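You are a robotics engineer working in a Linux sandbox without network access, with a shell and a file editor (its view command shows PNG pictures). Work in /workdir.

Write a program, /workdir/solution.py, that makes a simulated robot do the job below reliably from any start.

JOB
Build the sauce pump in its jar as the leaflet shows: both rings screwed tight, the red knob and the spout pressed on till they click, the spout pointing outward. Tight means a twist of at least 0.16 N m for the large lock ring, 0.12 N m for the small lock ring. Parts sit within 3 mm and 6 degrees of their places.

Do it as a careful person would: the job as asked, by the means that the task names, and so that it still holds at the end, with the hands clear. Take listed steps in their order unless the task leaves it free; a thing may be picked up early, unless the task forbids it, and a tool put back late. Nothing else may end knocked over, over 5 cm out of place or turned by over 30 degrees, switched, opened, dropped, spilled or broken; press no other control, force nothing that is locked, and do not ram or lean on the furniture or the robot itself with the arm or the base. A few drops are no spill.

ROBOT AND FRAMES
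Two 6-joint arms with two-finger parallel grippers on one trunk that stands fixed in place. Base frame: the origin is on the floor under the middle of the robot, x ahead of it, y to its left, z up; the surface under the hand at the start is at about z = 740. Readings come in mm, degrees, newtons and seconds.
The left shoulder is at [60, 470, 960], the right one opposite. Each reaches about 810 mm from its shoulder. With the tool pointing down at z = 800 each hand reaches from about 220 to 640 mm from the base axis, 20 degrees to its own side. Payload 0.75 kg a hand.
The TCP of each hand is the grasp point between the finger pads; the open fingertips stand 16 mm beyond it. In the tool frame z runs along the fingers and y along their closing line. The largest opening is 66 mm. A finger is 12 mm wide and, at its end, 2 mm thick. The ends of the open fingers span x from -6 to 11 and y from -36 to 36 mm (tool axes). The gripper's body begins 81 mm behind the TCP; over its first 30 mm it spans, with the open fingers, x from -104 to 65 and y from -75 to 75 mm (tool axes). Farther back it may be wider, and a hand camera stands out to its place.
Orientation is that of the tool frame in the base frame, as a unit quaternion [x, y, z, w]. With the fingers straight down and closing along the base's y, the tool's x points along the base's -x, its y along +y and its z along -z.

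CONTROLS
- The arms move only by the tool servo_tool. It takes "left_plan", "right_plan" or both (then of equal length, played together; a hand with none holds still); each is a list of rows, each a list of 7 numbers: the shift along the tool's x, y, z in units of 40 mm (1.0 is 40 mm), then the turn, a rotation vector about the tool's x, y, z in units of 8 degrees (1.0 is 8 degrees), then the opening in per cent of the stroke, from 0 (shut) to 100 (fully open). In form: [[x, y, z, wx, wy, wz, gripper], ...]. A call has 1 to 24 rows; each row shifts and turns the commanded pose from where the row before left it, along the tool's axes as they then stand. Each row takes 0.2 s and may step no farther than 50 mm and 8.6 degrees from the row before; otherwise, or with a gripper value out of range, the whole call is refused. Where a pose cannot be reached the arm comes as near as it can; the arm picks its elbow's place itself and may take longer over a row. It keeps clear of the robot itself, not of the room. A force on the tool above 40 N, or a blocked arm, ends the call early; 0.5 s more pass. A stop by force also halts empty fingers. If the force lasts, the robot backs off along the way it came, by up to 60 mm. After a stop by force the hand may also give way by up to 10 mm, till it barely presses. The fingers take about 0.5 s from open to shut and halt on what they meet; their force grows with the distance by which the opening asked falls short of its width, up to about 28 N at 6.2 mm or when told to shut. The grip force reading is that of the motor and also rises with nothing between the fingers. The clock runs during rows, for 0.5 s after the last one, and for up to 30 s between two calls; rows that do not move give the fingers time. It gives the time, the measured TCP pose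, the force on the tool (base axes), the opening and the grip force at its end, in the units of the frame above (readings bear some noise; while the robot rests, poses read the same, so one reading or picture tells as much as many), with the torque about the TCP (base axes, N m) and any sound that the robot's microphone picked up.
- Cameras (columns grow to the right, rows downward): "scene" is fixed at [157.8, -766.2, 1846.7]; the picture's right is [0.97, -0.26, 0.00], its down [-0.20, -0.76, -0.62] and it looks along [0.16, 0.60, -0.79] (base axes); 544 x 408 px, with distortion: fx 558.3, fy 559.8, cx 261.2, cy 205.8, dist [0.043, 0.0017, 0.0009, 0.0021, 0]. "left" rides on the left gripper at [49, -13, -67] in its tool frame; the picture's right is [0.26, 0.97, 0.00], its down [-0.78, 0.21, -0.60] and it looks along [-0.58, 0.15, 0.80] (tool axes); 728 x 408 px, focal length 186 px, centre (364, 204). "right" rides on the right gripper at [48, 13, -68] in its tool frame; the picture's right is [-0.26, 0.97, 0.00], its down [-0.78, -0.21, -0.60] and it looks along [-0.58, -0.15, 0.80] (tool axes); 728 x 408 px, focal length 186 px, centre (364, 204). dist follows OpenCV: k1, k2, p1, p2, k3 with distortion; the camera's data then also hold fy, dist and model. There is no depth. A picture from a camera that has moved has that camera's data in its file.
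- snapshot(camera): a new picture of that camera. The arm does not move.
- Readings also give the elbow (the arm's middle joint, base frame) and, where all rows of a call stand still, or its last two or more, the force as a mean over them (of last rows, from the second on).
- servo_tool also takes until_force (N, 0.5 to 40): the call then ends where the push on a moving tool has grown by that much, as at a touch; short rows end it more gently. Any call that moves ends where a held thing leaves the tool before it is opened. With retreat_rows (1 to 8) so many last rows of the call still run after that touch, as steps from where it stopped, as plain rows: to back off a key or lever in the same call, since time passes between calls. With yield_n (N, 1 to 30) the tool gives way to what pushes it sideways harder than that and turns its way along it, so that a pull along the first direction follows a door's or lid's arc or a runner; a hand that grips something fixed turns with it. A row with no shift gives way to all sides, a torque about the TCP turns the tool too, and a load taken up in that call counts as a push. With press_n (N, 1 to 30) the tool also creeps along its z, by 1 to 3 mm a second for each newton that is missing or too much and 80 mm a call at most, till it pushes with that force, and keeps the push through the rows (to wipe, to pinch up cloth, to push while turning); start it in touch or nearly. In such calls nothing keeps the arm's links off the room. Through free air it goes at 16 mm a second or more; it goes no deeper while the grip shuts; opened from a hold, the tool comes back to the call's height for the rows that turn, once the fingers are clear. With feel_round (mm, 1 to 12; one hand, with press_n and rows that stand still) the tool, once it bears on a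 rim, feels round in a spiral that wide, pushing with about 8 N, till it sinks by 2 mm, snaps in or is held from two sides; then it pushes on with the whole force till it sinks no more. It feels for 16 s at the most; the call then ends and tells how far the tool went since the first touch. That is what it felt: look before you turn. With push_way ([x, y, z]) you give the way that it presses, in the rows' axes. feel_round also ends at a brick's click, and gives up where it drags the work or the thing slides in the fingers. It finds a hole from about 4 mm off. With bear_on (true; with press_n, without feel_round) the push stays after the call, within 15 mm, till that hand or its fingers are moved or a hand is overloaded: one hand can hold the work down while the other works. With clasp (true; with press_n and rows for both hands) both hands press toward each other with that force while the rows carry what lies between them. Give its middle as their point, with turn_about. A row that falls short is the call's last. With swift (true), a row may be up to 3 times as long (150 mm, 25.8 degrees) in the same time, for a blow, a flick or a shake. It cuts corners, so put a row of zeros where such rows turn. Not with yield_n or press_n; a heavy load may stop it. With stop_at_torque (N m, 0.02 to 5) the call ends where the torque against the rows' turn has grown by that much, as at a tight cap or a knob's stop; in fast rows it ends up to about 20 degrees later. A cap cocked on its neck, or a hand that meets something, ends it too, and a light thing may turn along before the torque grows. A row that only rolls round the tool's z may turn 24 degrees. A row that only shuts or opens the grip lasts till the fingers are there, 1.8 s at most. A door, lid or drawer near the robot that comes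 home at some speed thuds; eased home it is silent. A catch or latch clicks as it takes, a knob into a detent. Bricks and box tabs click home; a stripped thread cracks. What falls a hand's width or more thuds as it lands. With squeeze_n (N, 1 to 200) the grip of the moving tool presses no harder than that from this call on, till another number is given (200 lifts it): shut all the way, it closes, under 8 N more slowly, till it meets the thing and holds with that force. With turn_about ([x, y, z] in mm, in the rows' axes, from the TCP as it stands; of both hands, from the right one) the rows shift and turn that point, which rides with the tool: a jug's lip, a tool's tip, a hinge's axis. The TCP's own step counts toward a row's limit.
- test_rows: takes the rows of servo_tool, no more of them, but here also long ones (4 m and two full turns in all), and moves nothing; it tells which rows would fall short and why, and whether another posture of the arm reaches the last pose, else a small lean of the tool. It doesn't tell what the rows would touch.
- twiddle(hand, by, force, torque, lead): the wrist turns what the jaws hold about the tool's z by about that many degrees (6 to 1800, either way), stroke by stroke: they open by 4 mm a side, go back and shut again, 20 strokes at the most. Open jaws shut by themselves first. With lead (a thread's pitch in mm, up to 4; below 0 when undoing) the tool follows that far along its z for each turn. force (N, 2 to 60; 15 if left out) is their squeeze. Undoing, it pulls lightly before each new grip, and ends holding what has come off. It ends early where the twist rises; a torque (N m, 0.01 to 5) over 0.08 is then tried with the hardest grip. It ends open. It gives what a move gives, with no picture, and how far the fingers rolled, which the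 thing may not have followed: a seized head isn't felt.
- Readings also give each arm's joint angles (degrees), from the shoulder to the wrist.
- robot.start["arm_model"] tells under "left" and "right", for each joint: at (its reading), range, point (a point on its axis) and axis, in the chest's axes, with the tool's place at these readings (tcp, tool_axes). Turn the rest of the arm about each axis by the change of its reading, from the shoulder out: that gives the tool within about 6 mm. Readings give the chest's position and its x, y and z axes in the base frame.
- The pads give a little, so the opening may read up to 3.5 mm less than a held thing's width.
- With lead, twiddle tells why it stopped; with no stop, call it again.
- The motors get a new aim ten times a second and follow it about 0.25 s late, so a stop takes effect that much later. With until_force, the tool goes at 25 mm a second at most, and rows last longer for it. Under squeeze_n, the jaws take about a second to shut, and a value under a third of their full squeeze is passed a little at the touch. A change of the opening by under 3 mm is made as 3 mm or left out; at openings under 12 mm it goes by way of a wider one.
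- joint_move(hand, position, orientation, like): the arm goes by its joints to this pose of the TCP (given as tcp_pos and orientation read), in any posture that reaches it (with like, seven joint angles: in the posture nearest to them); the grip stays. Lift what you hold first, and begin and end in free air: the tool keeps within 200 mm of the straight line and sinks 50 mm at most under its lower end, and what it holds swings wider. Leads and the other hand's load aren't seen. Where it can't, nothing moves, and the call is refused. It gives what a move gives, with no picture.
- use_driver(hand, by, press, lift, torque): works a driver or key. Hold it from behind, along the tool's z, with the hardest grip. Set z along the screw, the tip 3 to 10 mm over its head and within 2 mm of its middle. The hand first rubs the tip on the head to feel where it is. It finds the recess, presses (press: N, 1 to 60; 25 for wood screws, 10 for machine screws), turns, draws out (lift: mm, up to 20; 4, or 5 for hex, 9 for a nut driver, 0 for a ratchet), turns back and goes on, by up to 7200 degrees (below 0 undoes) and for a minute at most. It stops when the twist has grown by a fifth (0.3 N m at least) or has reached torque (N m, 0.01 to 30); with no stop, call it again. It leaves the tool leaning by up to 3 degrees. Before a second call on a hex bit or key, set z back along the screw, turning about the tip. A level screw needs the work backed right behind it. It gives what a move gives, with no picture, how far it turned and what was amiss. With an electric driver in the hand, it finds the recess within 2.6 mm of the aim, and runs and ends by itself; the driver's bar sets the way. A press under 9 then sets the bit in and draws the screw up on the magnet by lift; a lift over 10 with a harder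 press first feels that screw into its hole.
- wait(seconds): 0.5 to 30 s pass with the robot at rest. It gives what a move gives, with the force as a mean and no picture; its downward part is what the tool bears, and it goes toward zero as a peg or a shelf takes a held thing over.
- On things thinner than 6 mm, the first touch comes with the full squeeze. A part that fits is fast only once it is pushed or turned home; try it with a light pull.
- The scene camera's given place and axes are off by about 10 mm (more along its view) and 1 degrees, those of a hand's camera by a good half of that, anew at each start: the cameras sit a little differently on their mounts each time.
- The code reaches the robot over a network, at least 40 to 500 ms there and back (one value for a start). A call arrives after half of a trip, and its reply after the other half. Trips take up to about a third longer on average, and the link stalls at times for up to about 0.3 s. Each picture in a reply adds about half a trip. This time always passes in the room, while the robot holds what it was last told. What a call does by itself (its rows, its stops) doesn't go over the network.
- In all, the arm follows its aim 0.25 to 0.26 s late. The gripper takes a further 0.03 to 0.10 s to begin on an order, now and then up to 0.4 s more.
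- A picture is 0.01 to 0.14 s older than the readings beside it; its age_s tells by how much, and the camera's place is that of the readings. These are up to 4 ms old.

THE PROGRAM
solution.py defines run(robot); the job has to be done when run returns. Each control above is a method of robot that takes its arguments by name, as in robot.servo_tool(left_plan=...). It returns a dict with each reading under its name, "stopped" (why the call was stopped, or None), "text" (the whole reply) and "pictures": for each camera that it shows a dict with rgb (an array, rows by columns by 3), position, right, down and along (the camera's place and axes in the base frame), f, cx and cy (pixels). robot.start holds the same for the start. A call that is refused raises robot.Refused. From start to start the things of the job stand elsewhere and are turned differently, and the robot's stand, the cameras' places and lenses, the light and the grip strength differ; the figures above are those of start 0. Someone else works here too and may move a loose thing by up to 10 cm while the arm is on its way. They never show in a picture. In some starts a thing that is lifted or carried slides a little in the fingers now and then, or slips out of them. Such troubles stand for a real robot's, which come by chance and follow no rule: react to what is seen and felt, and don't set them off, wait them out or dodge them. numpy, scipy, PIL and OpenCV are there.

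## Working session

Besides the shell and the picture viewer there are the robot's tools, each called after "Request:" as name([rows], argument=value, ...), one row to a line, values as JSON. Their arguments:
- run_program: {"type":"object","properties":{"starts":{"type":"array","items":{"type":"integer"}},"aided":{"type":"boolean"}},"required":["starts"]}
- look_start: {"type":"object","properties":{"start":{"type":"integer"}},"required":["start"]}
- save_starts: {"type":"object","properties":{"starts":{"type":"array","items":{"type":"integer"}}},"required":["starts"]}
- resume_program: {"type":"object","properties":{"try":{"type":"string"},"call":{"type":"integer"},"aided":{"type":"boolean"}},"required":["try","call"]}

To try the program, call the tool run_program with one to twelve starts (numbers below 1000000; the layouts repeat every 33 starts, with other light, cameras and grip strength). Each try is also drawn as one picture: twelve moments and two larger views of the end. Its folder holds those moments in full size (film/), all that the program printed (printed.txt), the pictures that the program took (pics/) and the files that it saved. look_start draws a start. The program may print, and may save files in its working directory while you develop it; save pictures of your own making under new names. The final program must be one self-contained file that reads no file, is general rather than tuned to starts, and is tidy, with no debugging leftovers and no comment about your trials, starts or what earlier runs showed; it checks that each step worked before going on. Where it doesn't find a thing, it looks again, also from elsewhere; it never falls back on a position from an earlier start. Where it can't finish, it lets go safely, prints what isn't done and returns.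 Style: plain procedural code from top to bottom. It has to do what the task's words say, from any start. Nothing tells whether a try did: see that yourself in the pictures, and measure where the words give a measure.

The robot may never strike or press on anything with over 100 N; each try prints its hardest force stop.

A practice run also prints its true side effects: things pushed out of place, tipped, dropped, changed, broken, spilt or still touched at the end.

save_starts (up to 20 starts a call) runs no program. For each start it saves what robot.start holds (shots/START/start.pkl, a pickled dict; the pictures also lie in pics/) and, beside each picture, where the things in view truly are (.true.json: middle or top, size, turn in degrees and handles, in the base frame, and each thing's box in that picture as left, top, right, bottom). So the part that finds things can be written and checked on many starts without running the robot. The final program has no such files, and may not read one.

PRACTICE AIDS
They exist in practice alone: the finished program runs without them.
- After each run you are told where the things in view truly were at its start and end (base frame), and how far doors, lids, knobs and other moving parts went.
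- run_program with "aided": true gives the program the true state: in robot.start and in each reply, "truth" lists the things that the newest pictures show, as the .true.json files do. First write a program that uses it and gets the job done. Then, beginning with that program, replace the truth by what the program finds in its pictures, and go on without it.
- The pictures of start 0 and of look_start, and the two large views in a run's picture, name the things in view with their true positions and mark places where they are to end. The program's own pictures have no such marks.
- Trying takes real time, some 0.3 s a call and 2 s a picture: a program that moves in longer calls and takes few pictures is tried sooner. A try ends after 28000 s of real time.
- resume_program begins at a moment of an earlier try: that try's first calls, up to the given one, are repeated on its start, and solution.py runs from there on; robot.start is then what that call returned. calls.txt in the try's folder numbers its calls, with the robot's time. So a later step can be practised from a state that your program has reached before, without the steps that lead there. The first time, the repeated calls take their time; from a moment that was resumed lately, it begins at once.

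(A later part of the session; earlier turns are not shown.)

```bash
cd /workdir; cat src/i_build.py
```

```text
# ---------------------------------------------------------------- building

BODY_IN_JAR, ROD_TOP = 16.0, 197.5
# The steps of the leaflet. For each part, on the pump body: its tube, the heights at which it has to find
# its way in, the height at which it is let go and the height at which it ends.
STEPS = {
    "body": (0, [96], 0, 0),
    "large ball": (LARGE_TUBE, [TUBE_TOP], 136, 15.5),
    "small ball": (SMALL_TUBE, [TUBE_TOP], 136, 85),
    "spring": (LARGE_TUBE, [TUBE_TOP], 112, 37.5),
    "rod": (LARGE_TUBE, [TUBE_TOP], 84, 82.5),
    "lid": (0, [ROD_TOP, TUBE_TOP - 5, 97], 90, 90),
    "bush": (LARGE_TUBE, [ROD_TOP, TUBE_TOP], 124.7, 124.7),
    "large ring": (LARGE_TUBE, [ROD_TOP, 136], 119, 112),
    "small ring": (SMALL_TUBE, [TUBE_TOP], 119, 112),
    "first collar": (LARGE_TUBE, [ROD_TOP], 148.5, 147.5),
    "second collar": (LARGE_TUBE, [ROD_TOP], 158.8, 157.8),
    "spout": (SMALL_TUBE, [TUBE_TOP], 118, 116),
    "knob": (LARGE_TUBE, [ROD_TOP], 190, 186),
}
TIGHT = {"large ring": 0.16, "small ring": 0.12}
# Where the parts that click are gripped to be pressed on: the height on the part and the headings of the hand.
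PRESSED = {"spout": (27, (0, 180)), "knob": (10, range(0, 360, 30))}
ROOMY = ("body", "large ball", "small ball")
ON_ROD = ("bush", "first collar", "second collar", "knob")


def pump_frame():
    return places["body"] if "body" in built else places["jar"] @ upright(0, 0, BODY_IN_JAR)


def station_of(name, height, yaw=0.0):
    """The pose of a part on its way in; over the rod it follows the rod's top, which has some play."""
    pose = pump_frame() @ upright(STEPS[name][0], 0, height, yaw)
    if name in ON_ROD and height > ROD_TOP - 25:
        pose[:2, 3] = apply(places["rod"], [0, 0, 115])[:2]
    if name == "lid" and height < 110:
        pose = upright(*places["jar"][:2, 3], pose[2, 3], yaw_of(pose) + wrap(2 * (yaw_of(places["jar"]) - yaw_of(pose))) / 2)
    return pose


def height_of(name):
    return places[name][2, 3] - pump_frame()[2, 3]


def yaw_on_pump(pose):
    return wrap(yaw_of(pose) - yaw_of(pump_frame()))


def pump_shape(*more):
    """The tubes and what sits fast on them as one shape in the pump's frame, and the names of these parts."""
    names = [name for name in built if name in ("body", "bush", *TIGHT, *more)] or ["jar"]
    joined = {"solids": [], "sides": [], "lines": []}
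    for name in names:
        pose = inverse(pump_frame()) @ places[name]
        joined["lines"] += [apply(pose, line) for line in SHAPES[name]["lines"]]
        for key in ("solids", "sides"):
            joined[key] += [solid(*(apply(pose, ring) for ring in piece["rings"])) for piece in SHAPES[name][key]]
    return make_shape(**joined), names


def refit_pump(views, shift):
    """Corrects the place of the jar and of all that is in it; returns the share of its edges that were found, and their number."""
    found = []
    for (shape, names), spread, search in ((pump_shape("lid"), shift, 14), (pump_shape(), 1, 0)):
        before = pump_frame()
        frame = upright(*before[:2, 3], state["table"] + BODY_IN_JAR, yaw_of(before)) if search else before
        correction, share, count = fit_edges(shape, [frame] * len(views), views, [spread, spread, 0.5, 0, 0, spread / 80], names, search)
        for name in ["jar", *built]:
            places[name] = frame @ correction @ inverse(before) @ places[name]
            for view in views:
                view["things"][name] = places[name], SHAPES[name]["solids"]
        found.append((share, count))
        log('   pump', ps(pump_frame()), 'moved', correction[:3, 3], 'share %.2f n %d' % (share, count))  #dev
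    return found[0]


def viewpoint(hand, pose):
    """A pose near the given one from which the camera sees the pump past the load."""
    arm, found = arms[hand], [(0, pose)]
    side, points, (shape, names) = unit(pose[:3, 1] * [1, 1, 0]), obstacles(), pump_shape()
    for ahead, aside in ((20, 0), (35, 0), (15, 45), (15, -45), (0, 90), (0, -90)):
        tool = shifted(pose, ahead * np.cross(side, UP) + aside * side + 6 * UP)
        if reach_margin(hand, tool) > 1 and room(hand, tool, arm["width"], points) > 5:
            things = {name: (tool @ arm["grip"] if name == arm["load"] else place, SHAPES[name]["solids"]) for name, place in places.items()}
            view = {**state["view"], "tool": tool, "pose": tool @ arm["mount"], "width": arm["width"], "things": things}
            found.append((len(visible_edges(shape, pump_frame(), view, names)) / (1 + abs(aside) / 70 + ahead / 200), tool))
    return max(found, key=lambda item: item[0])[1]


def feel_in(hand):
    """Lets the hand feel round for the opening under its load."""
    way = true_pose(hand)[:3, :3].T @ -UP
    take_readings(state["robot"].servo_tool(**{hand + "_plan": [[0.0] * 7] * 4}, press_n=7, feel_round=4, push_way=way.tolist()))
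    forget_command(hand)


def take_aim(hand, name, yaw):
    """Brings the held part over its place, while the camera checks how it is held and where the pump stands."""
    gate, views = STEPS[name][1][0], []
    go(hand, viewpoint(hand, tool_for(hand, station_of(name, gate + HOVER, yaw))))
    for shift in (3, 1):
        holds(hand)
        views.append(look(hand))
        refit_load(hand, views[-1])
        if shift > 1 or name != "lid":
            share, count = refit_pump(views, shift)
            if count > 30 and share < (0.13 if built else 0.26):
                state["lost"]["jar"] = places["jar"]
                raise RuntimeError("the jar is not where it was")
        if name in ON_ROD:
            refit("rod", views, [0.6, 0.6, 0.5, 0.02, 0.02, 0] if name == "bush" else [0.6, 0.6, 0.5, 0.006, 0.006, 0], 8)
        move(hand, tool_for(hand, station_of(name, gate + 11 + 2 * shift, yaw)), stride=15)


def insert(hand, name, yaw):
    """Lowers the held part, past each edge on its way, to where it is let go; False if it sticks."""
    _, gates, release, _ = STEPS[name]
    TAG[0] = 'put ' + name  #dev
    take_aim(hand, name, yaw)
    tip = arms[hand]["grip"][:3, 3]
    for gate in gates:
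        settle(hand, tool_for(hand, station_of(name, gate + 5, yaw)), tip, 1.5 if name in ROOMY else 0.6, (4,) if gate == gates[0] else (14, 5))
        say_gate(name, hand, gate)  #dev
        holds(hand)
        if release > gate:
            return True
        move(hand, aim_at(hand, tool_for(hand, station_of(name, max(gate - 10, release), yaw)), tip), stride=7, force=0 * UP)
        log('   past gate %.1f' % height_of(name), arms[hand]["force"])  #dev
        if gate - release > 8 and height_of(name) > gate - 3.5:
            feel_in(hand)
            log('   felt %.1f' % height_of(name), arms[hand]["force"]); say_truth(name)  #dev
            if height_of(name) > gate - 3:
                return False
    if name == "lid":
        return work_in(hand)
    for force in (1, 4):
        move(hand, aim_at(hand, tool_for(hand, station_of(name, release, yaw)), tip), stride=9, force=-force * UP)
        log('   down %.1f' % height_of(name), arms[hand]["force"]); say_truth(name)  #dev
        if height_of(name) < release + 3:
            return True
    return name == "knob" or height_of(name) < release + 6


def work_in(hand):
    """Stirs the lid round on the jar's rim, with a light push, till its lip is in all round."""
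    seat = STEPS["lid"][3]
    for attempt in range(4):
        if attempt % 2:
            feel_in(hand)
        else:
            middle, angles = station_of("lid", height_of("lid")), np.arange(1, 21) * np.pi / 5
            sizes = np.minimum(np.minimum(angles, angles[-1] - angles) / 1.9, 1)
            move(hand, *(tool_for(hand, middle @ upright(5 * size * np.cos(angle), 5 * size * np.sin(angle), 0, 0.07 * size * np.sin(1.5 * angle)))
                         for size, angle in zip(sizes, angles)), stride=10, force=np.array([0.01, 0, -4]))
        move(hand, aim_at(hand, tool_for(hand, station_of("lid", seat)), arms[hand]["grip"][:3, 3]), stride=7, force=-3 * UP)
        log('   worked %.1f' % height_of("lid"), arms[hand]["force"]); say_truth("lid")  #dev
        if height_of("lid") < seat + 2:
            return True
    return height_of("lid") < seat + 4


def press_home(hand):
    """Pushes the held part down, harder and harder, till it clicks."""
    start, name = true_pose(hand), arms[hand]["load"]
    for force in (6, 12, 16, 20, 23, 26, 29):
        if name in state["clicked"] or move(hand, shifted(start, (true_pose(hand) - start)[2, 3] * UP), force=-force * UP):
            break
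        log('   pushed', force, state["reply"].get("heard"), height_of(name), arms[hand]["force"])  #dev
    move(hand, shifted(start, (true_pose(hand) - start)[2, 3] * UP), force=0 * UP)


# ---------------------------------------------------------------- checking each step

def seat_of(name, yaw=0.0):
    """Where a part should be by now: the rings rest higher till they are screwed down."""
    return station_of(name, STEPS[name][3] + 6 * (name in TIGHT and name not in built), yaw)


def sits(name, slack):
    """Whether the part, as it was last seen, is in its place and no higher than by the slack."""
    off = places[name][:3, 3] - seat_of(name)[:3, 3]
    return np.hypot(*off[:2]) < 6 and -6.5 < off[2] < slack and tilt_of(places[name]) < 8


def two_views(hand):
    """Pictures from where the hand has drawn back to, and from a little farther on."""
    views, pose = [look(hand)], true_pose(hand)
    move(hand, raised(hand, shifted(pose, 45 * unit(np.cross(pose[:3, 1], UP))), pose[2, 3] + 10))
    return views + [look(hand)]


def seen_on_pump(name, views):
    """Corrects the place of a part on the pump; False if it does not show there."""
    refit_pump(views, 2)
    before, spread = places[name], [0.7, 0.7, 4, 0.015, 0.015, 0 if name in ROUND else 0.01 if name == "lid" else 0.06]
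    share = refit(name, views, [2, 2, 3, 0.02, 0.02, 0.03] if name == "body" else spread)
    log('   SEAT', name, '%.1f' % (places[name][2, 3] - seat_of(name)[2, 3]), 'tilt %.1f' % tilt_of(places[name]), 'share %.2f' % share, 'yaw %.1f' % np.degrees(yaw_on_pump(places[name]))); say_truth(name, 'jar', 'body')  #dev
    if share < 0.24:
        places[name] = before
    return share >= 0.24


def seen_inside(name):
    """Looks straight down a tube, where a ball or the spring shows much darker than the rim."""
    top, points = station_of(name, TUBE_TOP)[:3, 3], obstacles()
    hand = nearest_hand(top)
    eye = arms[hand]["mount"][:3, 3]
    pose = min((make_pose(top + 112 * UP - rotation @ eye, rotation) for rotation in map(pointing, ANY)),
               key=lambda pose: pose_cost(hand, pose, 0, arms[hand]["width"], points))
    TAG[0] = 'peek ' + name  #dev
    make_way(hand)
    go(hand, pose)
    settle(hand, pose, eye, 2)
    view = look(hand)
    refit_pump([view], 2)
    rim = apply(station_of(name, TUBE_TOP), circle(16.4 if STEPS[name][0] == LARGE_TUBE else 10.2, 0))
    rim, inside = (sample(tones(view), project(view, points)[None])[0, :, 0]
                   for points in (rim, apply(seat_of(name), SHAPES[name]["corners"] * [0.85, 0.85, 0.8])))
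    log('   INSIDE', name, np.percentile(inside, [25, 50]) - np.median(rim)); say_truth(name)  #dev
    return np.percentile(inside, 25) < np.median(rim) - (0.8 if name == "spring" else 1.1)


# ---------------------------------------------------------------- the steps

def make_reachable(name, onward):
    """Moves a part, or what stands in its way, so that it can be taken better; False if nothing can be moved."""
    log('RELAY', name)  #dev
    return (any(park(name, between=between, onward=onward) for between in (name in ROUND, name not in ROUND))
            or park(name, between=True) or any(map(park, loose_neighbours(name, 38))) or park(name))


def take(name):
    """Picks a part up so that it can go to its place, by way of free spots if need be; returns the hand and its yaw there."""
    _, gates, release, _ = STEPS[name]
    angles = ANY if name in ROUND else {"body": (0, 180), "lid": (0,), "spout": range(-135, 136, 15)}[name]
    state["leeway"] = 0
    for _ in range(8):
        onward = task_for(name, turns_of(station_of(name, release), angles), gates[0] - release)
        way = plan(onward, places[name], np.abs(angles) / 60 * (name == "spout"))
        if way["cost"] < np.inf:
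            if pick(name, way):
                return way["hand"], yaw_on_pump(way["goal"])
        elif not make_reachable(name, onward):
            if state["leeway"]:
                break
            state["leeway"] = 4
    raise RuntimeError("the %s cannot be picked up" % name)


def place(name):
    """Takes a part and leaves it in its place on the pump."""
    slack = 2.8 if name == "lid" else 6.5
    if not built:
        place_jar()
    if not sits(name, slack):
        hand, yaw = take(name)
        if not insert(hand, name, yaw):
            lift_clear(hand)
            if not insert(hand, name, yaw):
                raise RuntimeError("the %s does not go in" % name)
        if name == "knob":
            press_home(hand)
        let_go(hand)
        places[name] = seat_of(name, yaw)
        if not (seen_inside(name) if name in ENCLOSED else seen_on_pump(name, two_views(hand))):
            lose(name)
            raise RuntimeError("the %s does not show in its place" % name)
    if not sits(name, slack):
        raise RuntimeError("the %s does not sit right" % name)
    if name == "body":
        places[name] = upright(*places[name][:3, 3], yaw_of(places[name]))
    elif name != "rod":
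        places[name] = seat_of(name, yaw_on_pump(places[name]))
    built.append(name)


def free_arc(hand, name, point, opening):
    """The hand upright over the point at the start of its widest free turn, and that turn in degrees."""
    points, start = obstacles(name, "body"), make_pose(point, pointing(0))
    start = start @ upright(0, 0, 0, np.radians(-160) - readings_for(hand, start)[5])
    best, run = (start, 0), 0
    for angle in range(0, 321, 10):
        pose = start @ upright(0, 0, 0, np.radians(angle))
        run = run + 10 if reach_margin(hand, shifted(pose, 30 * UP)) > 0 and room(hand, pose, opening, points) > -3 else 0
        best = max(best, (pose @ upright(0, 0, 0, np.radians(10 - run)), run - 10), key=lambda found: found[1])
    return best


def stroke(hand, name, arc):
    """Turns a ring by up to the arc and rolls back open; returns how far it turned and whether it took the full twist."""
    before = arms[hand]["joints"][5]
    if abs(set_opening(hand, 0, squeeze_n=20) - GRIPS[name][1]) > 5:
        raise RuntimeError("the %s is not between the fingers" % name)
    rest = state["reply"][hand + "_moment"][2]  #dev
    stopped = roll(hand, arc, 16, stop_at_torque=1.4 * TIGHT[name])
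    log('   stroke %.0f' % np.degrees(arms[hand]["joints"][5] - before), stopped, 'moment', rest, state["reply"][hand + "_moment"], arms[hand]["force"], arms[hand]["width"]); say_truth(name, 'jar')  #dev
    tight = False
    for _ in range(16 if stopped else 0):
        roll(hand, 1.5, 1)
        log('   more %.1f' % np.degrees(arms[hand]["joints"][5] - before), state["reply"][hand + "_moment"])  #dev
        tight = state["reply"][hand + "_moment"][2] > TIGHT[name] + 0.14
        if tight:
            break
    turned = np.degrees(arms[hand]["joints"][5] - before)
    set_opening(hand, GRIPS[name][1] + 10)
    roll(hand, -turned, 23)
    return turned, tight


def screw(name):
    """Turns a ring down stroke by stroke until it takes well over the twist that counts as tight."""
    opening, height, rise = {"large ring": (57, 142, 85), "small ring": (43, 133, 45)}[name]
    hand = nearest_hand(places[name][:3, 3])
    start, arc = free_arc(hand, name, station_of(name, height)[:3, 3], opening)
    TAG[0] = 'screw ' + name; log('SCREW', name, hand, arc)  #dev
    if arc < 40:
        raise RuntimeError("there is no room to turn the %s" % name)
    make_way(hand)
    arms[hand]["opening"] = opening
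    go(hand, raised(hand, start, start[2, 3] + rise))
    move(hand, shifted(start, 35 * UP), stride=15)
    refit_pump([look(hand)], 2)
    start[:3, 3] = station_of(name, height)[:3, 3]
    total, stops = 0, 0
    for count in range(1700 // arc + 2):
        settle(hand, start, 0 * UP, 1.3, () if count else (20, 6))
        turned, tight = stroke(hand, name, arc)
        total, stops = total + turned, stops + 1 if tight else 0
        # A stop that comes before the thread can have ended is tried once more.
        if stops >= (2 if total < 900 else 1):
            break
    back_off(hand, rise)
    places[name] = seat_of(name)
    log('   total %.0f' % total)  #dev
    down = seen_on_pump(name, two_views(hand)) and sits(name, 4.7)
    places[name] = seat_of(name)
    if not stops or not (down or total > 900):
        raise RuntimeError("the %s does not get tight" % name)


def outward_turn(name):
    """The poses through which the spout turns in its tube till it points outward."""
    yaw = yaw_on_pump(places[name])
    return [station_of(name, height_of(name), part) for part in np.linspace(yaw, 0, int(abs(yaw) / 0.25) + 2)]


def press_on(name):
    """Takes the loose spout or knob from above, turns it the right way and presses it on."""
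    (height, headings), width = PRESSED[name], GRIPS[name][1]
    goal, points, ways = station_of(name, height_of(name), yaw_on_pump(places[name])), obstacles(name), []
    for hand in HANDS:
        for heading, lean in [(heading, lean) for heading in headings for lean in (0, 12, -12, 24, -24)]:
            grasp = grasp_at([0, 0, height], pointing(heading, lean))
            tools = [pose @ grasp for pose in (outward_turn(name) if name == "spout" else [goal])]
            cost = max(pose_cost(hand, tool, hover_rise(name, goal, grasp) - 8, width + 14, points) for tool in tools)
            unbroken = all(abs(np.diff([readings_for(hand, tool)[5] for tool in tools])) < 1)
            ways.append((cost + abs(lean) / 8 if unbroken else np.inf, hand, grasp))
    cost, hand, grasp = min(ways, key=lambda way: way[0])
    TAG[0] = 'press ' + name; log('PRESS', name, hand, cost, ps(goal @ grasp))  #dev
    if cost == np.inf:
        state["leeway"] += 2
        raise RuntimeError("the %s cannot be taken from above" % name)
    make_way(hand)
    rise, arms[hand]["opening"] = hover_rise(name, goal, grasp) - 6, min(width + 27, STROKE)
    go(hand, shifted(places[name] @ grasp, rise * UP))
    views = [look(hand)]
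    refit_pump(views, 2)
    refit(name, views, [1, 1, 1.5, 0.03, 0.03, 0.06 * (name == "spout")])
    settle(hand, places[name] @ grasp, within=0.8, heights=(0.65 * rise, 0.33 * rise, 5))
    grip(hand, name, grasp, width)
    refit_load(hand, look(hand))
    if name == "spout":
        move(hand, *(tool_for(hand, pose) for pose in outward_turn(name)[1:]), stride=8, force=-2 * UP)
    press_home(hand)
    let_go(hand)
    places[name] = seat_of(name, yaw_on_pump(places[name]))
    seen_on_pump(name, two_views(hand))
    if name not in state["clicked"]:
        raise RuntimeError("the %s has not clicked" % name)
    if name == "spout" and abs(yaw_on_pump(places[name])) > np.radians(4.5):
        raise RuntimeError("the spout does not point outward")


# ---------------------------------------------------------------- after a mishap

def put_aside(hand):
    """Sets the load down on a free spot, as it is held."""
    name, points = arms[hand]["load"], obstacles()
    for poses in islice(free_spots(name), 40):
        costs = [putting_cost(hand, name, tool_for(hand, pose), 4, arms[hand]["span"], points) for pose in poses]
        if min(costs) < np.inf:
            return set_down(hand, poses[np.argmin(costs)])
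    raise RuntimeError("there is no place to set the %s down" % name)


def free_hands():
    """Sets down what the hands still hold, and draws them back."""
    for hand in HANDS:
        arm, name = arms[hand], arms[hand]["load"]
        if name and name not in built:
            set_opening(hand, 0)
            if in_fingers(hand):
                lift_clear(hand)
                refit_load(hand, look(hand))
                put_aside(hand)
            else:
                lose(name)
        arm["load"] = None
        if not arm["opening"]:
            set_opening(hand, arm["width"] + 11, rows=2)
        if room(hand, true_pose(hand), arm["width"], obstacles()) < 20 or true_pose(hand)[2, 3] < state["table"] + 150:
            back_off(hand, 70)


def find_jar_again():
    """Finds the jar after it has been moved; what is in it has gone along."""
    height = 260 if built else 165
    if refit_pump(views_round(middle_of("jar"), height), 3)[0] < (0.27 if built else 0.42):
        before = places["jar"]
        search("jar", middle_of("jar"), height)
        if np.cos(yaw_of(places["jar"]) - yaw_of(before)) < 0:
            places["jar"] = places["jar"] @ upright(0, 0, 0, np.pi)
        for name in built:
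            places[name] = places["jar"] @ inverse(before) @ places[name]


def find_again(name, last):
    """Finds a thing that has gone astray; a part that was last over its place may have dropped into it."""
    if name in places:
        return find_jar_again()
    if "jar" in places and name == list(STEPS)[len(built)] and np.linalg.norm((seat_of(name) - last)[:2, 3]) < 50:
        places[name] = seat_of(name, yaw_on_pump(last))
        if (seen_inside(name) if name in ENCLOSED else seen_on_pump(name, views_round(middle_of(name), 165))) and sits(name, 12):
            return
        del places[name]
    search(name, middle_of(name, last))


def persist(step, *arguments):
    """Does a step; after a mishap it frees the hands, finds what has gone astray and starts the step over."""
    for attempt in range(6):
        try:
            if attempt:
                free_hands()
            for name, last in list(state["lost"].items()):
                find_again(name, last)
                del state["lost"][name]
            return step(*arguments)
        except (RuntimeError, state["robot"].Refused) as trouble:
            print(trouble)
            log('TROUBLE', trouble)  #dev
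    raise RuntimeError("too many mishaps")


# ---------------------------------------------------------------- the job

def look_round(robot):
    """Calibrates the hand cameras and finds the parts, the mat and what else stands on it."""
    start_arms(robot)
    views = [view_of(hand, robot.start["pictures"][hand]) for hand in HANDS] + survey(FIRST_SURVEY)
    if calibrate(views) < 600:
        views += survey(FIRST_SURVEY[::-1])
        calibrate(views)
    views += survey(SECOND_SURVEY)
    guesses = find_parts(views)
    state["table"] = np.median([pose[2, 3] for name, pose in places.items() if name != "spout"])
    if "spout" in places:
        bed_down("spout")
    find_clutter(views)
    state["lost"] = {name: pose for name, pose in guesses.items() if name != "drying block"}
    if state["lost"]:
        persist(find_clutter, views)
    for name in places: log('FOUND', name, ps(places[name])); say_truth(name)  #dev
    checkpoint('survey')  #dev


def run(robot):
    to_do = list(STEPS)
    try:
        look_round(robot)
        for name in STEPS:
            persist(place, name)
            if name in TIGHT:
                persist(screw, name)
            if name in PRESSED and (name == "spout" or name not in state["clicked"]):
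                persist(press_on, name)
            to_do.remove(name)
            checkpoint(name)  #dev
    except Exception as trouble:
        log(_tb.format_exc())  #dev
        print("Stopped (%s). Not fitted: %s." % (trouble, ", ".join(to_do)))
        for _ in range(2):
            with suppress(Exception):
                free_hands()
    for hand in HANDS:
        with suppress(Exception):
            go(hand, home_pose(hand))
    if not to_do:
        print("The pump is built.")
```

```bash
cd /workdir; cat dev/wrap.py dev/build.sh dev/lg.sh; grep -n "TROUBLE\|PICK\|SEARCH\|RELAY\|PARK\|found" runs/044_start108/log.txt | cut -c1-200 | tail -50; ls runs/044_start108
```

```text
import pickle as _pk, time as _time, traceback as _tb
np.set_printoptions(precision=2, suppress=True, linewidth=200)
def log(*a):
    with open('log.txt', 'a') as f: print('%6.1f #%d' % (state.get('reply', {}).get('clock', 0), _N[0]), *a, file=f)
_N = [0]; _T = {}; TAG = ['']
def _keep(r, name, kw):
    d = dict(r); d['tag'] = TAG[0]; d['call'] = (name, kw); d['n'] = _N[0]
    d['arms'] = {h: {k: v for k, v in arms[h].items() } for h in HANDS}; d['places'] = dict(places); d['built'] = list(built)
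    with open('rec.pkl', 'ab') as f: _pk.dump(d, f)
    seen = set()
    for t in r.get('truth') or []:
        n = t['name'] + (' 2' if t['name'] in seen else ''); seen.add(t['name']); _T[n] = t
class _Proxy:
    def __init__(s, robot):
        s._r = robot; s.start = robot.start; s.Refused = robot.Refused; _keep(robot.start, 'start', {})
    def __getattr__(s, name):
        def call(**kw):
            r = getattr(s._r, name)(**kw); _N[0] += 1; _keep(r, name, kw)
            extra = [l for l in r['text'].split('\n') if l and not l.startswith(('left_', 'right_', 'clock', 'chest', 'left joints', 'right joints'))]
            if name != 'snapshot' and (extra or r['stopped']): log('   >>', name, r['stopped'], extra)
            return r
        return call
main = run
def run(robot):
    t = _time.time()
    try: main(_Proxy(robot))
    except Exception:
        log(_tb.format_exc()); print(_tb.format_exc().splitlines()[-1][:200])
    log('real time', round(_time.time() - t))
#!/bin/sh
cd /workdir; cat src/[a-y]_*.py dev/wrap.py dev/aid.py "$1" > solution.py; python3 -m py_compile solution.py
#!/bin/sh
# lg.sh run start from to : log lines between two call numbers
awk -v a=$3 -v b=$4 '{n=substr($2,2)+0} $2 ~ /^#/ && n>=a && n<=b' /workdir/runs/$(printf %03d $1)_start$2/log.txt | grep -v -e FOUND -e CHECKP | sed 's/  */ /g' | cut -c1-${5:-170}
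32:  79.6 #48 PICK lid left cost 5.5 [396.49 198.85 768.27] yaw 88.8 tilt 180.0 [0. 0. 0.]
42: 101.7 #60 PARK lid [420.   240.   740.28] yaw -30.0 tilt 0.0
49: 116.1 #68 PICK bush right cost 6.3 [306.2  -21.5  770.48] yaw -120.0 tilt 180.0 [0. 0. 0.]
59: 137.2 #79 PARK bush [ 315.   -180.    740.28] yaw -15.0 tilt 0.0
66: 151.0 #87 PICK small ring right cost 6.6 [376.87  44.62 761.55] yaw -120.0 tilt 168.0 [0. 0. 0.]
76: 169.7 #96 TROUBLE the small ring is not in the fingers
77: 176.2 #100 SEARCH small ring [377.99  46.97 770.52]
78: 194.5 #109    found 0.5862409461823612 [377.51  40.37 740.81] yaw 0.1 tilt 0.9
81: 194.5 #109 PICK small ring right cost 6.5 [377.34  40.2  760.46] yaw -119.9 tilt 168.0 [0. 0. 0.]
91: 217.8 #120 PARK small ring [ 405.   -195.    740.28] yaw 30.0 tilt 0.0
98: 232.5 #128 PICK large ball left cost 7.2 [489.62 102.44 760.09] yaw 165.0 tilt 156.0 [0. 0. 0.]
108: 254.6 #139 PARK large ball [360.   375.   740.28] yaw 75.0 tilt 0.0
115: 269.5 #147 PICK small ball right cost 8.8 [466.71  46.77 760.01] yaw -135.0 tilt 147.0 [0. 0. 0.]
125: 288.2 #158 PARK small ball [ 360.   -270.    740.28] yaw 60.0 tilt 0.0
158: 360.2 #195 PICK body left cost 5.2 [586.97 453.28 868.52] yaw 174.8 tilt 180.0 [0. 0. 0.]
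187: 411.8 #224 PICK large ball left cost 6.0 [360.22 372.81 759.3 ] yaw 135.0 tilt 180.0 [0. 0. 0.]
211: 451.3 #247 PICK small ball right cost 6.2 [ 362.42 -267.38  758.76] yaw -165.0 tilt 180.0 [0. 0. 0.]
235: 493.5 #272 PICK spring left cost 6.0 [307.19 247.44 785.42] yaw 135.0 tilt 180.0 [0. 0. 0.]
262: 535.9 #297 PICK rod left cost 4.5 [537.26 318.44 839.78] yaw 150.0 tilt 180.0 [0. 0. 0.]
291: 578.6 #322 RELAY lid
292: 578.6 #322 PICK lid left cost 22.0 [408.89 246.79 768.68] yaw 150.2 tilt 180.0 [0. 0. 0.]
302: 595.0 #332 PARK lid [420.   240.   740.28] yaw -90.0 tilt 0.0
308: 608.6 #340 PICK lid left cost 16.5 [420.13 260.64 768.28] yaw 90.3 tilt 139.0 [0. 0. 0.]
341: 670.9 #377 PICK bush right cost 10.7 [ 322.68 -178.82  767.68] yaw -165.0 tilt 150.0 [0. 0. 0.]
375: 724.9 #410 PICK large ring right cost 7.6 [384.19 -98.62 765.68] yaw -75.0 tilt 156.0 [0. 0. 0.]
440: 865.9 #482 PICK small ring right cost 6.4 [ 405.26 -193.59  759.6 ] yaw -150.0 tilt 180.0 [0. 0. 0.]
506: 999.8 #554 PICK first collar left cost 7.0 [564.12 218.73 759.16] yaw 150.0 tilt 168.0 [0. 0. 0.]
537:1048.0 #581 PICK second collar right cost 9.0 [ 447.54 -269.19  759.01] yaw 150.0 tilt 168.0 [0. 0. 0.]
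570:1093.2 #608 PICK spout right cost 27.1 [ 606.9  -174.63  763.63] yaw -17.5 tilt 165.2 [0. 0. 0.]
581:1119.3 #623 TROUBLE the right hand was stopped: stopped in row 5 (right hand): the held thing left the tool; the commanded pose is now the measured one
582:1125.7 #627 SEARCH spout [ 612.56 -150.66  871.67]
583:1140.8 #635    found 0.12478200546351095 [ 729.06 -116.43  758.14] yaw -118.6 tilt 54.4
585:1218.9 #673    found 0.12344820881414857 [746.16 -55.04 763.01] yaw 11.8 tilt 34.1
587:1218.9 #673 RELAY spout
588:1218.9 #673 RELAY spout
589:1218.9 #673 TROUBLE the spout cannot be picked up
590:1218.9 #673 RELAY spout
591:1218.9 #673 RELAY spout
592:1218.9 #673 TROUBLE the spout cannot be picked up
593:1218.9 #673 RELAY spout
594:1218.9 #673 RELAY spout
595:1218.9 #673 TROUBLE the spout cannot be picked up
596:1218.9 #673 RELAY spout
597:1218.9 #673 RELAY spout
598:1218.9 #673 TROUBLE the spout cannot be picked up
599:1218.9 #673 RELAY spout
600:1218.9 #673 RELAY spout
601:1218.9 #673 TROUBLE the spout cannot be picked up
calls.txt
ck_224.pkl
ck_247.pkl
ck_272.pkl
ck_297.pkl
ck_322.pkl
ck_377.pkl
ck_410.pkl
ck_48.pkl
ck_482.pkl
ck_554.pkl
ck_581.pkl
ck_608.pkl
film
film.png
log.txt
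pics
printed.txt
rec.pkl
solution.py
```

```bash
cd /workdir; cat dev/aid.py; for s in 102 112 119; do ls runs/044_start$s; cat runs/044_start$s/printed.txt | tail -5; done
```

```text
import os as _os
NAMES = {'pump jar': 'jar', 'pump body': 'body', 'large valve ball': 'large ball', 'small valve ball': 'small ball', 'pump spring': 'spring',
         'piston rod': 'rod', 'pump lid': 'lid', 'guide bush': 'bush', 'portion collar': 'first collar', 'portion collar 2': 'second collar',
         'large lock ring': 'large ring', 'small lock ring': 'small ring', 'plunger knob': 'knob', 'pump spout': 'spout'}
def truth_places(T):
    clutter = [np.zeros((0, 3))]
    for n, t in T.items():
        c = np.array(t['centre'], float); yaw = np.radians(t['yaw'])
        if n in NAMES:
            m = NAMES[n]
            places[m] = upright(c[0], c[1], 740, 0 if m in ROUND else yaw)
            if m == 'spout':
                R = turn(2, yaw) @ turn(0, np.radians(t['tilt'])); places[m] = make_pose(c - R @ [31, 0, 33], R)
        elif max(t['size']) < 200:
            g = np.stack(np.meshgrid(*[np.linspace(-s / 2, s / 2, int(s / 8) + 2) for s in t['size']]), -1).reshape(-1, 3)
            clutter.append(apply(upright(*c, yaw), g))
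    state['clutter'] = np.vstack(clutter)
def checkpoint(tag=''):
    d = ({k: v for k, v in state.items() if k != 'robot'}, arms, places, built)
    _pk.dump(d, open('ck_%d.pkl' % _N[0], 'wb')); log('CHECKPOINT', tag)
def restore(robot, path):
    s, a, p, b = _pk.load(open(path, 'rb')); state.update(s); state['robot'] = robot
    for h in HANDS: arms[h].update(a[h])
    places.update(p); built.extend(b); _N[0] = int(path.split('_')[-1][:-4])
def say_truth(*names):
    for n, m in NAMES.items():
        if m in names and n in _T: log('      truth', m, _T[n]['centre'], 'yaw', _T[n]['yaw'], 'tilt', _T[n]['tilt'])
def ps(pose): return '%s yaw %.1f tilt %.1f' % (pose[:3, 3], np.degrees(yaw_of(pose)), tilt_of(pose))
def start_number(): return int(_os.getcwd().split('start')[-1])
def cached_survey(robot):
    s = start_number()
    V, T, A = _pk.load(open('/workdir/tmp/sv_%d.pkl' % s, 'rb'))
    p, _, state['clutter'], state['mat'], state['mat tone'] = _pk.load(open('/workdir/tmp/det_%d.pkl' % s, 'rb'))
    for h in HANDS: arms[h].update(A[h]); arms[h].update(_pk.load(open('/workdir/tmp/cmd.pkl', 'rb'))[s][h])
    places.update(p); state.update(robot=robot, view=V[0]); _T.update(T); _N[0] = 46
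    state['table'] = np.median([places[n][2, 3] for n in ROUND])
    take_readings(robot.start if 'clock' in robot.start else robot.wait(seconds=0.5))
def truth_of(m):
    ts = [_T[n] for n in _T if NAMES.get(n) == m or 'collar' in m and 'collar' in n]
    return min(ts, key=lambda t: np.linalg.norm(t['centre'] - middle_of(m))) if ts else None
def say_truth(*names):
    for m in names:
        t = truth_of(m) if m in places else next((_T[n] for n in _T if NAMES.get(n) == m), None)
        if t: log('      truth', m, t['centre'], 'yaw', t['yaw'], 'tilt', t['tilt'])
def say_gate(name, hand, gate):
    t, b = truth_of(name), truth_of('body' if built else 'jar')
    if not (t and b): return log('   GATE', name, gate)
    B = upright(*b['centre'][:2], 756, np.radians(b['yaw']))
    if np.cos(yaw_of(B) - yaw_of(pump_frame())) < 0: B = B @ upright(0, 0, 0, np.pi)
    m = apply(inverse(pump_frame()) @ places[name], (31, 0, 33) if name == 'spout' else SHAPES[name]['middle'])
    e = np.array(t['centre']) - apply(B, m); y = unit(true_pose(hand)[:3, 1] * [1, 1, 0])
    log('   GATE', name, gate, 'err', np.array([e @ np.cross(y, UP), e @ y, e[2]]), 'tilt', t['tilt'], 'lean %.0f' % (lean_of(true_pose(hand)) * -np.sign(true_pose(hand)[2, 0])))
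pics
printed.txt
rec.pkl
solution.py
pics
printed.txt
rec.pkl
solution.py
calls.txt
film
film.png
pics
printed.txt
rec.pkl
solution.py
```

```bash
cd /workdir; dev/lg.sh 44 108 600 680 200 | head -50; cat dev/show.py; cat dev/tq.py; cat runs/044_start119/printed.txt | head; cat runs/044_start119/calls.txt | tail -3; ls -la runs/044_start102 runs/044_start119
```

```text
1081.7 #600 settled 0 [0.1 0.29 0.7 ]
1081.7 #600 GATE second collar 197.5 err [ 0.55 -0.49 0.65] tilt 1 lean 12
1083.6 #601 past gate 187.0 [3.6 9.4 0.9]
1085.6 #602 down 162.7 [3. 5.8 0.9]
1085.6 #602 truth second collar [316.0, 55.0, 925.0] yaw -151.0 tilt 1
1087.5 #603 down 159.0 [1. 1.2 5.2]
1087.5 #603 truth second collar [316.0, 54.0, 920.0] yaw -151.0 tilt 0
1093.2 #608 pump [314.6 27.94 755.9 ] yaw -88.3 tilt 0.0 moved [ 0.26 0.23 -0.39] share 0.33 n 391
1093.2 #608 pump [314.71 28.01 755.84] yaw -88.4 tilt 0.0 moved [-0.06 0.11 -0.06] share 0.40 n 196
1093.2 #608 refit second collar [313.85 58.03 914.01] yaw 106.5 tilt 0.2 moved [-0.22 -0.22 0.39] share 0.39 n 73
1093.2 #608 SEAT second collar 0.4 tilt 0.2 share 0.39 yaw -165.1
1093.2 #608 truth second collar [316.0, 54.0, 920.0] yaw -151.0 tilt 0
1093.2 #608 truth jar [316.0, 24.0, 796.0] yaw 93.0 tilt 0
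1093.2 #608 truth body [316.0, 24.0, 822.0] yaw -89.0 tilt 0
1093.2 #608 PICK spout right cost 27.1 [ 606.9 -174.63 763.63] yaw -17.5 tilt 165.2 [0. 0. 0.]
1099.3 #610 refit spout [ 588.11 -166.44 756.85] yaw 74.4 tilt 101.4 moved [ 0.36 -0.4 0.52] share 0.51 n 167
1099.3 #610 sighted spout share 0.51 colour 1.00
1099.3 #610 truth spout [628.0, -151.0, 751.0] yaw 74.0 tilt 101
1101.4 #612 refit spout [ 587.99 -166.35 756.45] yaw 74.4 tilt 101.6 moved [ 0.05 -0.42 -0.06] share 0.55 n 176
1101.4 #612 sighted spout share 0.55 colour 1.00
1101.4 #612 truth spout [628.0, -151.0, 751.0] yaw 74.0 tilt 101
1112.1 #619 settled 3 [ 0.6 -0.09 1.81]
1113.5 #620 width 21.0 33.4
1115.3 #622 in hand spout [ 0.14 -0.02 -0.11] [-0.1 1.09 -0.31] share 0.43 n 188
1115.3 #623 >> servo_tool stopped in row 5 (right hand): the held thing left the tool; the commanded pose is now the measured one ['stopped in row 5 (right hand): the held thing left the tool; the com
1119.3 #623 TROUBLE the right hand was stopped: stopped in row 5 (right hand): the held thing left the tool; the commanded pose is now the measured one
1125.7 #627 SEARCH spout [ 612.56 -150.66 871.67]
1140.8 #635 found 0.12478200546351095 [ 729.06 -116.43 758.14] yaw -118.6 tilt 54.4
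1140.8 #635 truth spout [590.0, -144.0, 765.0] yaw 78.0 tilt 138
1218.9 #673 found 0.12344820881414857 [746.16 -55.04 763.01] yaw 11.8 tilt 34.1
1218.9 #673 truth spout [590.0, -144.0, 765.0] yaw 78.0 tilt 138
1218.9 #673 RELAY spout
1218.9 #673 RELAY spout
1218.9 #673 TROUBLE the spout cannot be picked up
1218.9 #673 RELAY spout
1218.9 #673 RELAY spout
1218.9 #673 TROUBLE the spout cannot be picked up
1218.9 #673 RELAY spout
1218.9 #673 RELAY spout
1218.9 #673 TROUBLE the spout cannot be picked up
1218.9 #673 RELAY spout
1218.9 #673 RELAY spout
1218.9 #673 TROUBLE the spout cannot be picked up
1218.9 #673 RELAY spout
1218.9 #673 RELAY spout
1218.9 #673 TROUBLE the spout cannot be picked up
1218.9 #673 Traceback (most recent call last):
1253.8 #675 real time 2346
"""show.py run start n1 n2 ... [-r raw] [-z zoom radius px] : pictures with the model as it stood after them"""
from offl import *
def restore_at(R,i):
    r=R[i]
    for h in HANDS: arms[h].update(r['arms'][h])
    places.clear(); places.update(r.get('places',{}))
def view_at(R,n,after=False):
    i=[k for k,r in enumerate(R) if r['n']==n][0]
    restore_at(R,i); state['reply']=[r for r in R[:i+1] if 'clock' in r][-1]
    for h in HANDS:
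        arms[h].setdefault('base',np.zeros(3)); arms[h]['width']=state['reply'][h+'_grip_width']
    h=[c for c in R[i]['pictures'] if c!='scene'][0]
    if after and i+1<len(R) and 'places' in R[i+1]: places.update(R[i+1]['places'])
    return view_of(h,R[i]['pictures'][h])
def overlay(v,raw=False,k=2,box=(170,0,570,330),names=None):
    x0,y0,x1,y1=box; im=cv2.resize(v['rgb'][y0:y1,x0:x1],None,fx=k,fy=k,interpolation=cv2.INTER_CUBIC); im=(255*(im/255.)**.7).astype(np.uint8)
    if not raw:
        for nm in names or places:
            P=places[nm]
            if np.linalg.norm(P[:3,3]-v['pose'][:3,3])>330: continue
            e=visible_edges(SHAPES[nm],P,v,[nm])
            for p in (project(v,apply(P,e[:,:3]))-[x0,y0]+.5)*k-.5: cv2.circle(im,(int(p[0]*16),int(p[1]*16)),14,(255,0,255),-1,cv2.LINE_AA,4)
    return im
if __name__=='__main__':
    a=sys.argv[1:]; R=load(int(a[0]),int(a[1])); ns=[int(x) for x in a[2:] if x.isdigit()]
    box=(0,0,728,408) if '-f' in a else (240,100,520,330) if '-z' in a else (170,40,590,408); k=1 if '-f' in a else 2.5 if '-z' in a else 1.7
    ims=[overlay(view_at(R,n,True),'-r' in a,k,box) for n in ns]
    montage(ims,min(len(ims),2),'/workdir/tmp/o.png',labels=ns)
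"""tq.py run start n0 n1 : commanded and measured joints"""
from show import *
a=sys.argv[1:]; R=load(int(a[0]),int(a[1]))
for i,r in enumerate(R[:-1]):
    if int(a[2])<=r['n']<=int(a[3]) and 'clock' in r:
        restore_at(R,i+1); k=r['call'][1]
        for h in HANDS:
            if h+'_plan' in k:
                q=joints_for(h,read_pose(r,h)); c=joints_for(h,arms[h]['command'])
                print(r['n'],h[0],'q',np.degrees(q).round(1),'cmd-q',np.degrees(c-q).round(1),'way',arms[h]['way'].astype(int),'lag',np.degrees(r['arms'][h]['lag']).round(1),r[h+'_wrist_force'])
46 65.6 s servo_tool
47 65.7 s snapshot
48 65.8 s snapshot
runs/044_start102:
total 28896
drwxr-xr-x   4 agent agent     4096 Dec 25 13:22 .
drwxr-xr-x 125 agent agent     4096 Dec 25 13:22 ..
drwxr-xr-x   2 agent agent     4096 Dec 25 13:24 .link
drwxr-xr-x   2 agent agent     4096 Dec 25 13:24 pics
-rw-r--r--   1 agent agent        0 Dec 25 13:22 printed.txt
-rw-r--r--   1 agent agent 29459281 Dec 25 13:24 rec.pkl
-rw-r--r--   1 agent agent   109213 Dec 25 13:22 solution.py

runs/044_start119:
total 30112
drwxr-xr-x   4 agent agent     4096 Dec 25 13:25 .
drwxr-xr-x 125 agent agent     4096 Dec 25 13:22 ..
-rw-r--r--   1 agent agent      931 Jan  1  1970 calls.txt
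drwxr-xr-x   2 agent agent     4096 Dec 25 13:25 film
-rw-r--r--   1 agent agent  1238396 Jan  1  1970 film.png
drwxr-xr-x   2 agent agent     4096 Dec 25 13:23 pics
-rw-r--r--   1 agent agent        0 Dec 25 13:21 printed.txt
-rw-r--r--   1 agent agent 29459372 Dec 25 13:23 rec.pkl
-rw-r--r--   1 agent agent   109213 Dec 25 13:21 solution.py
```

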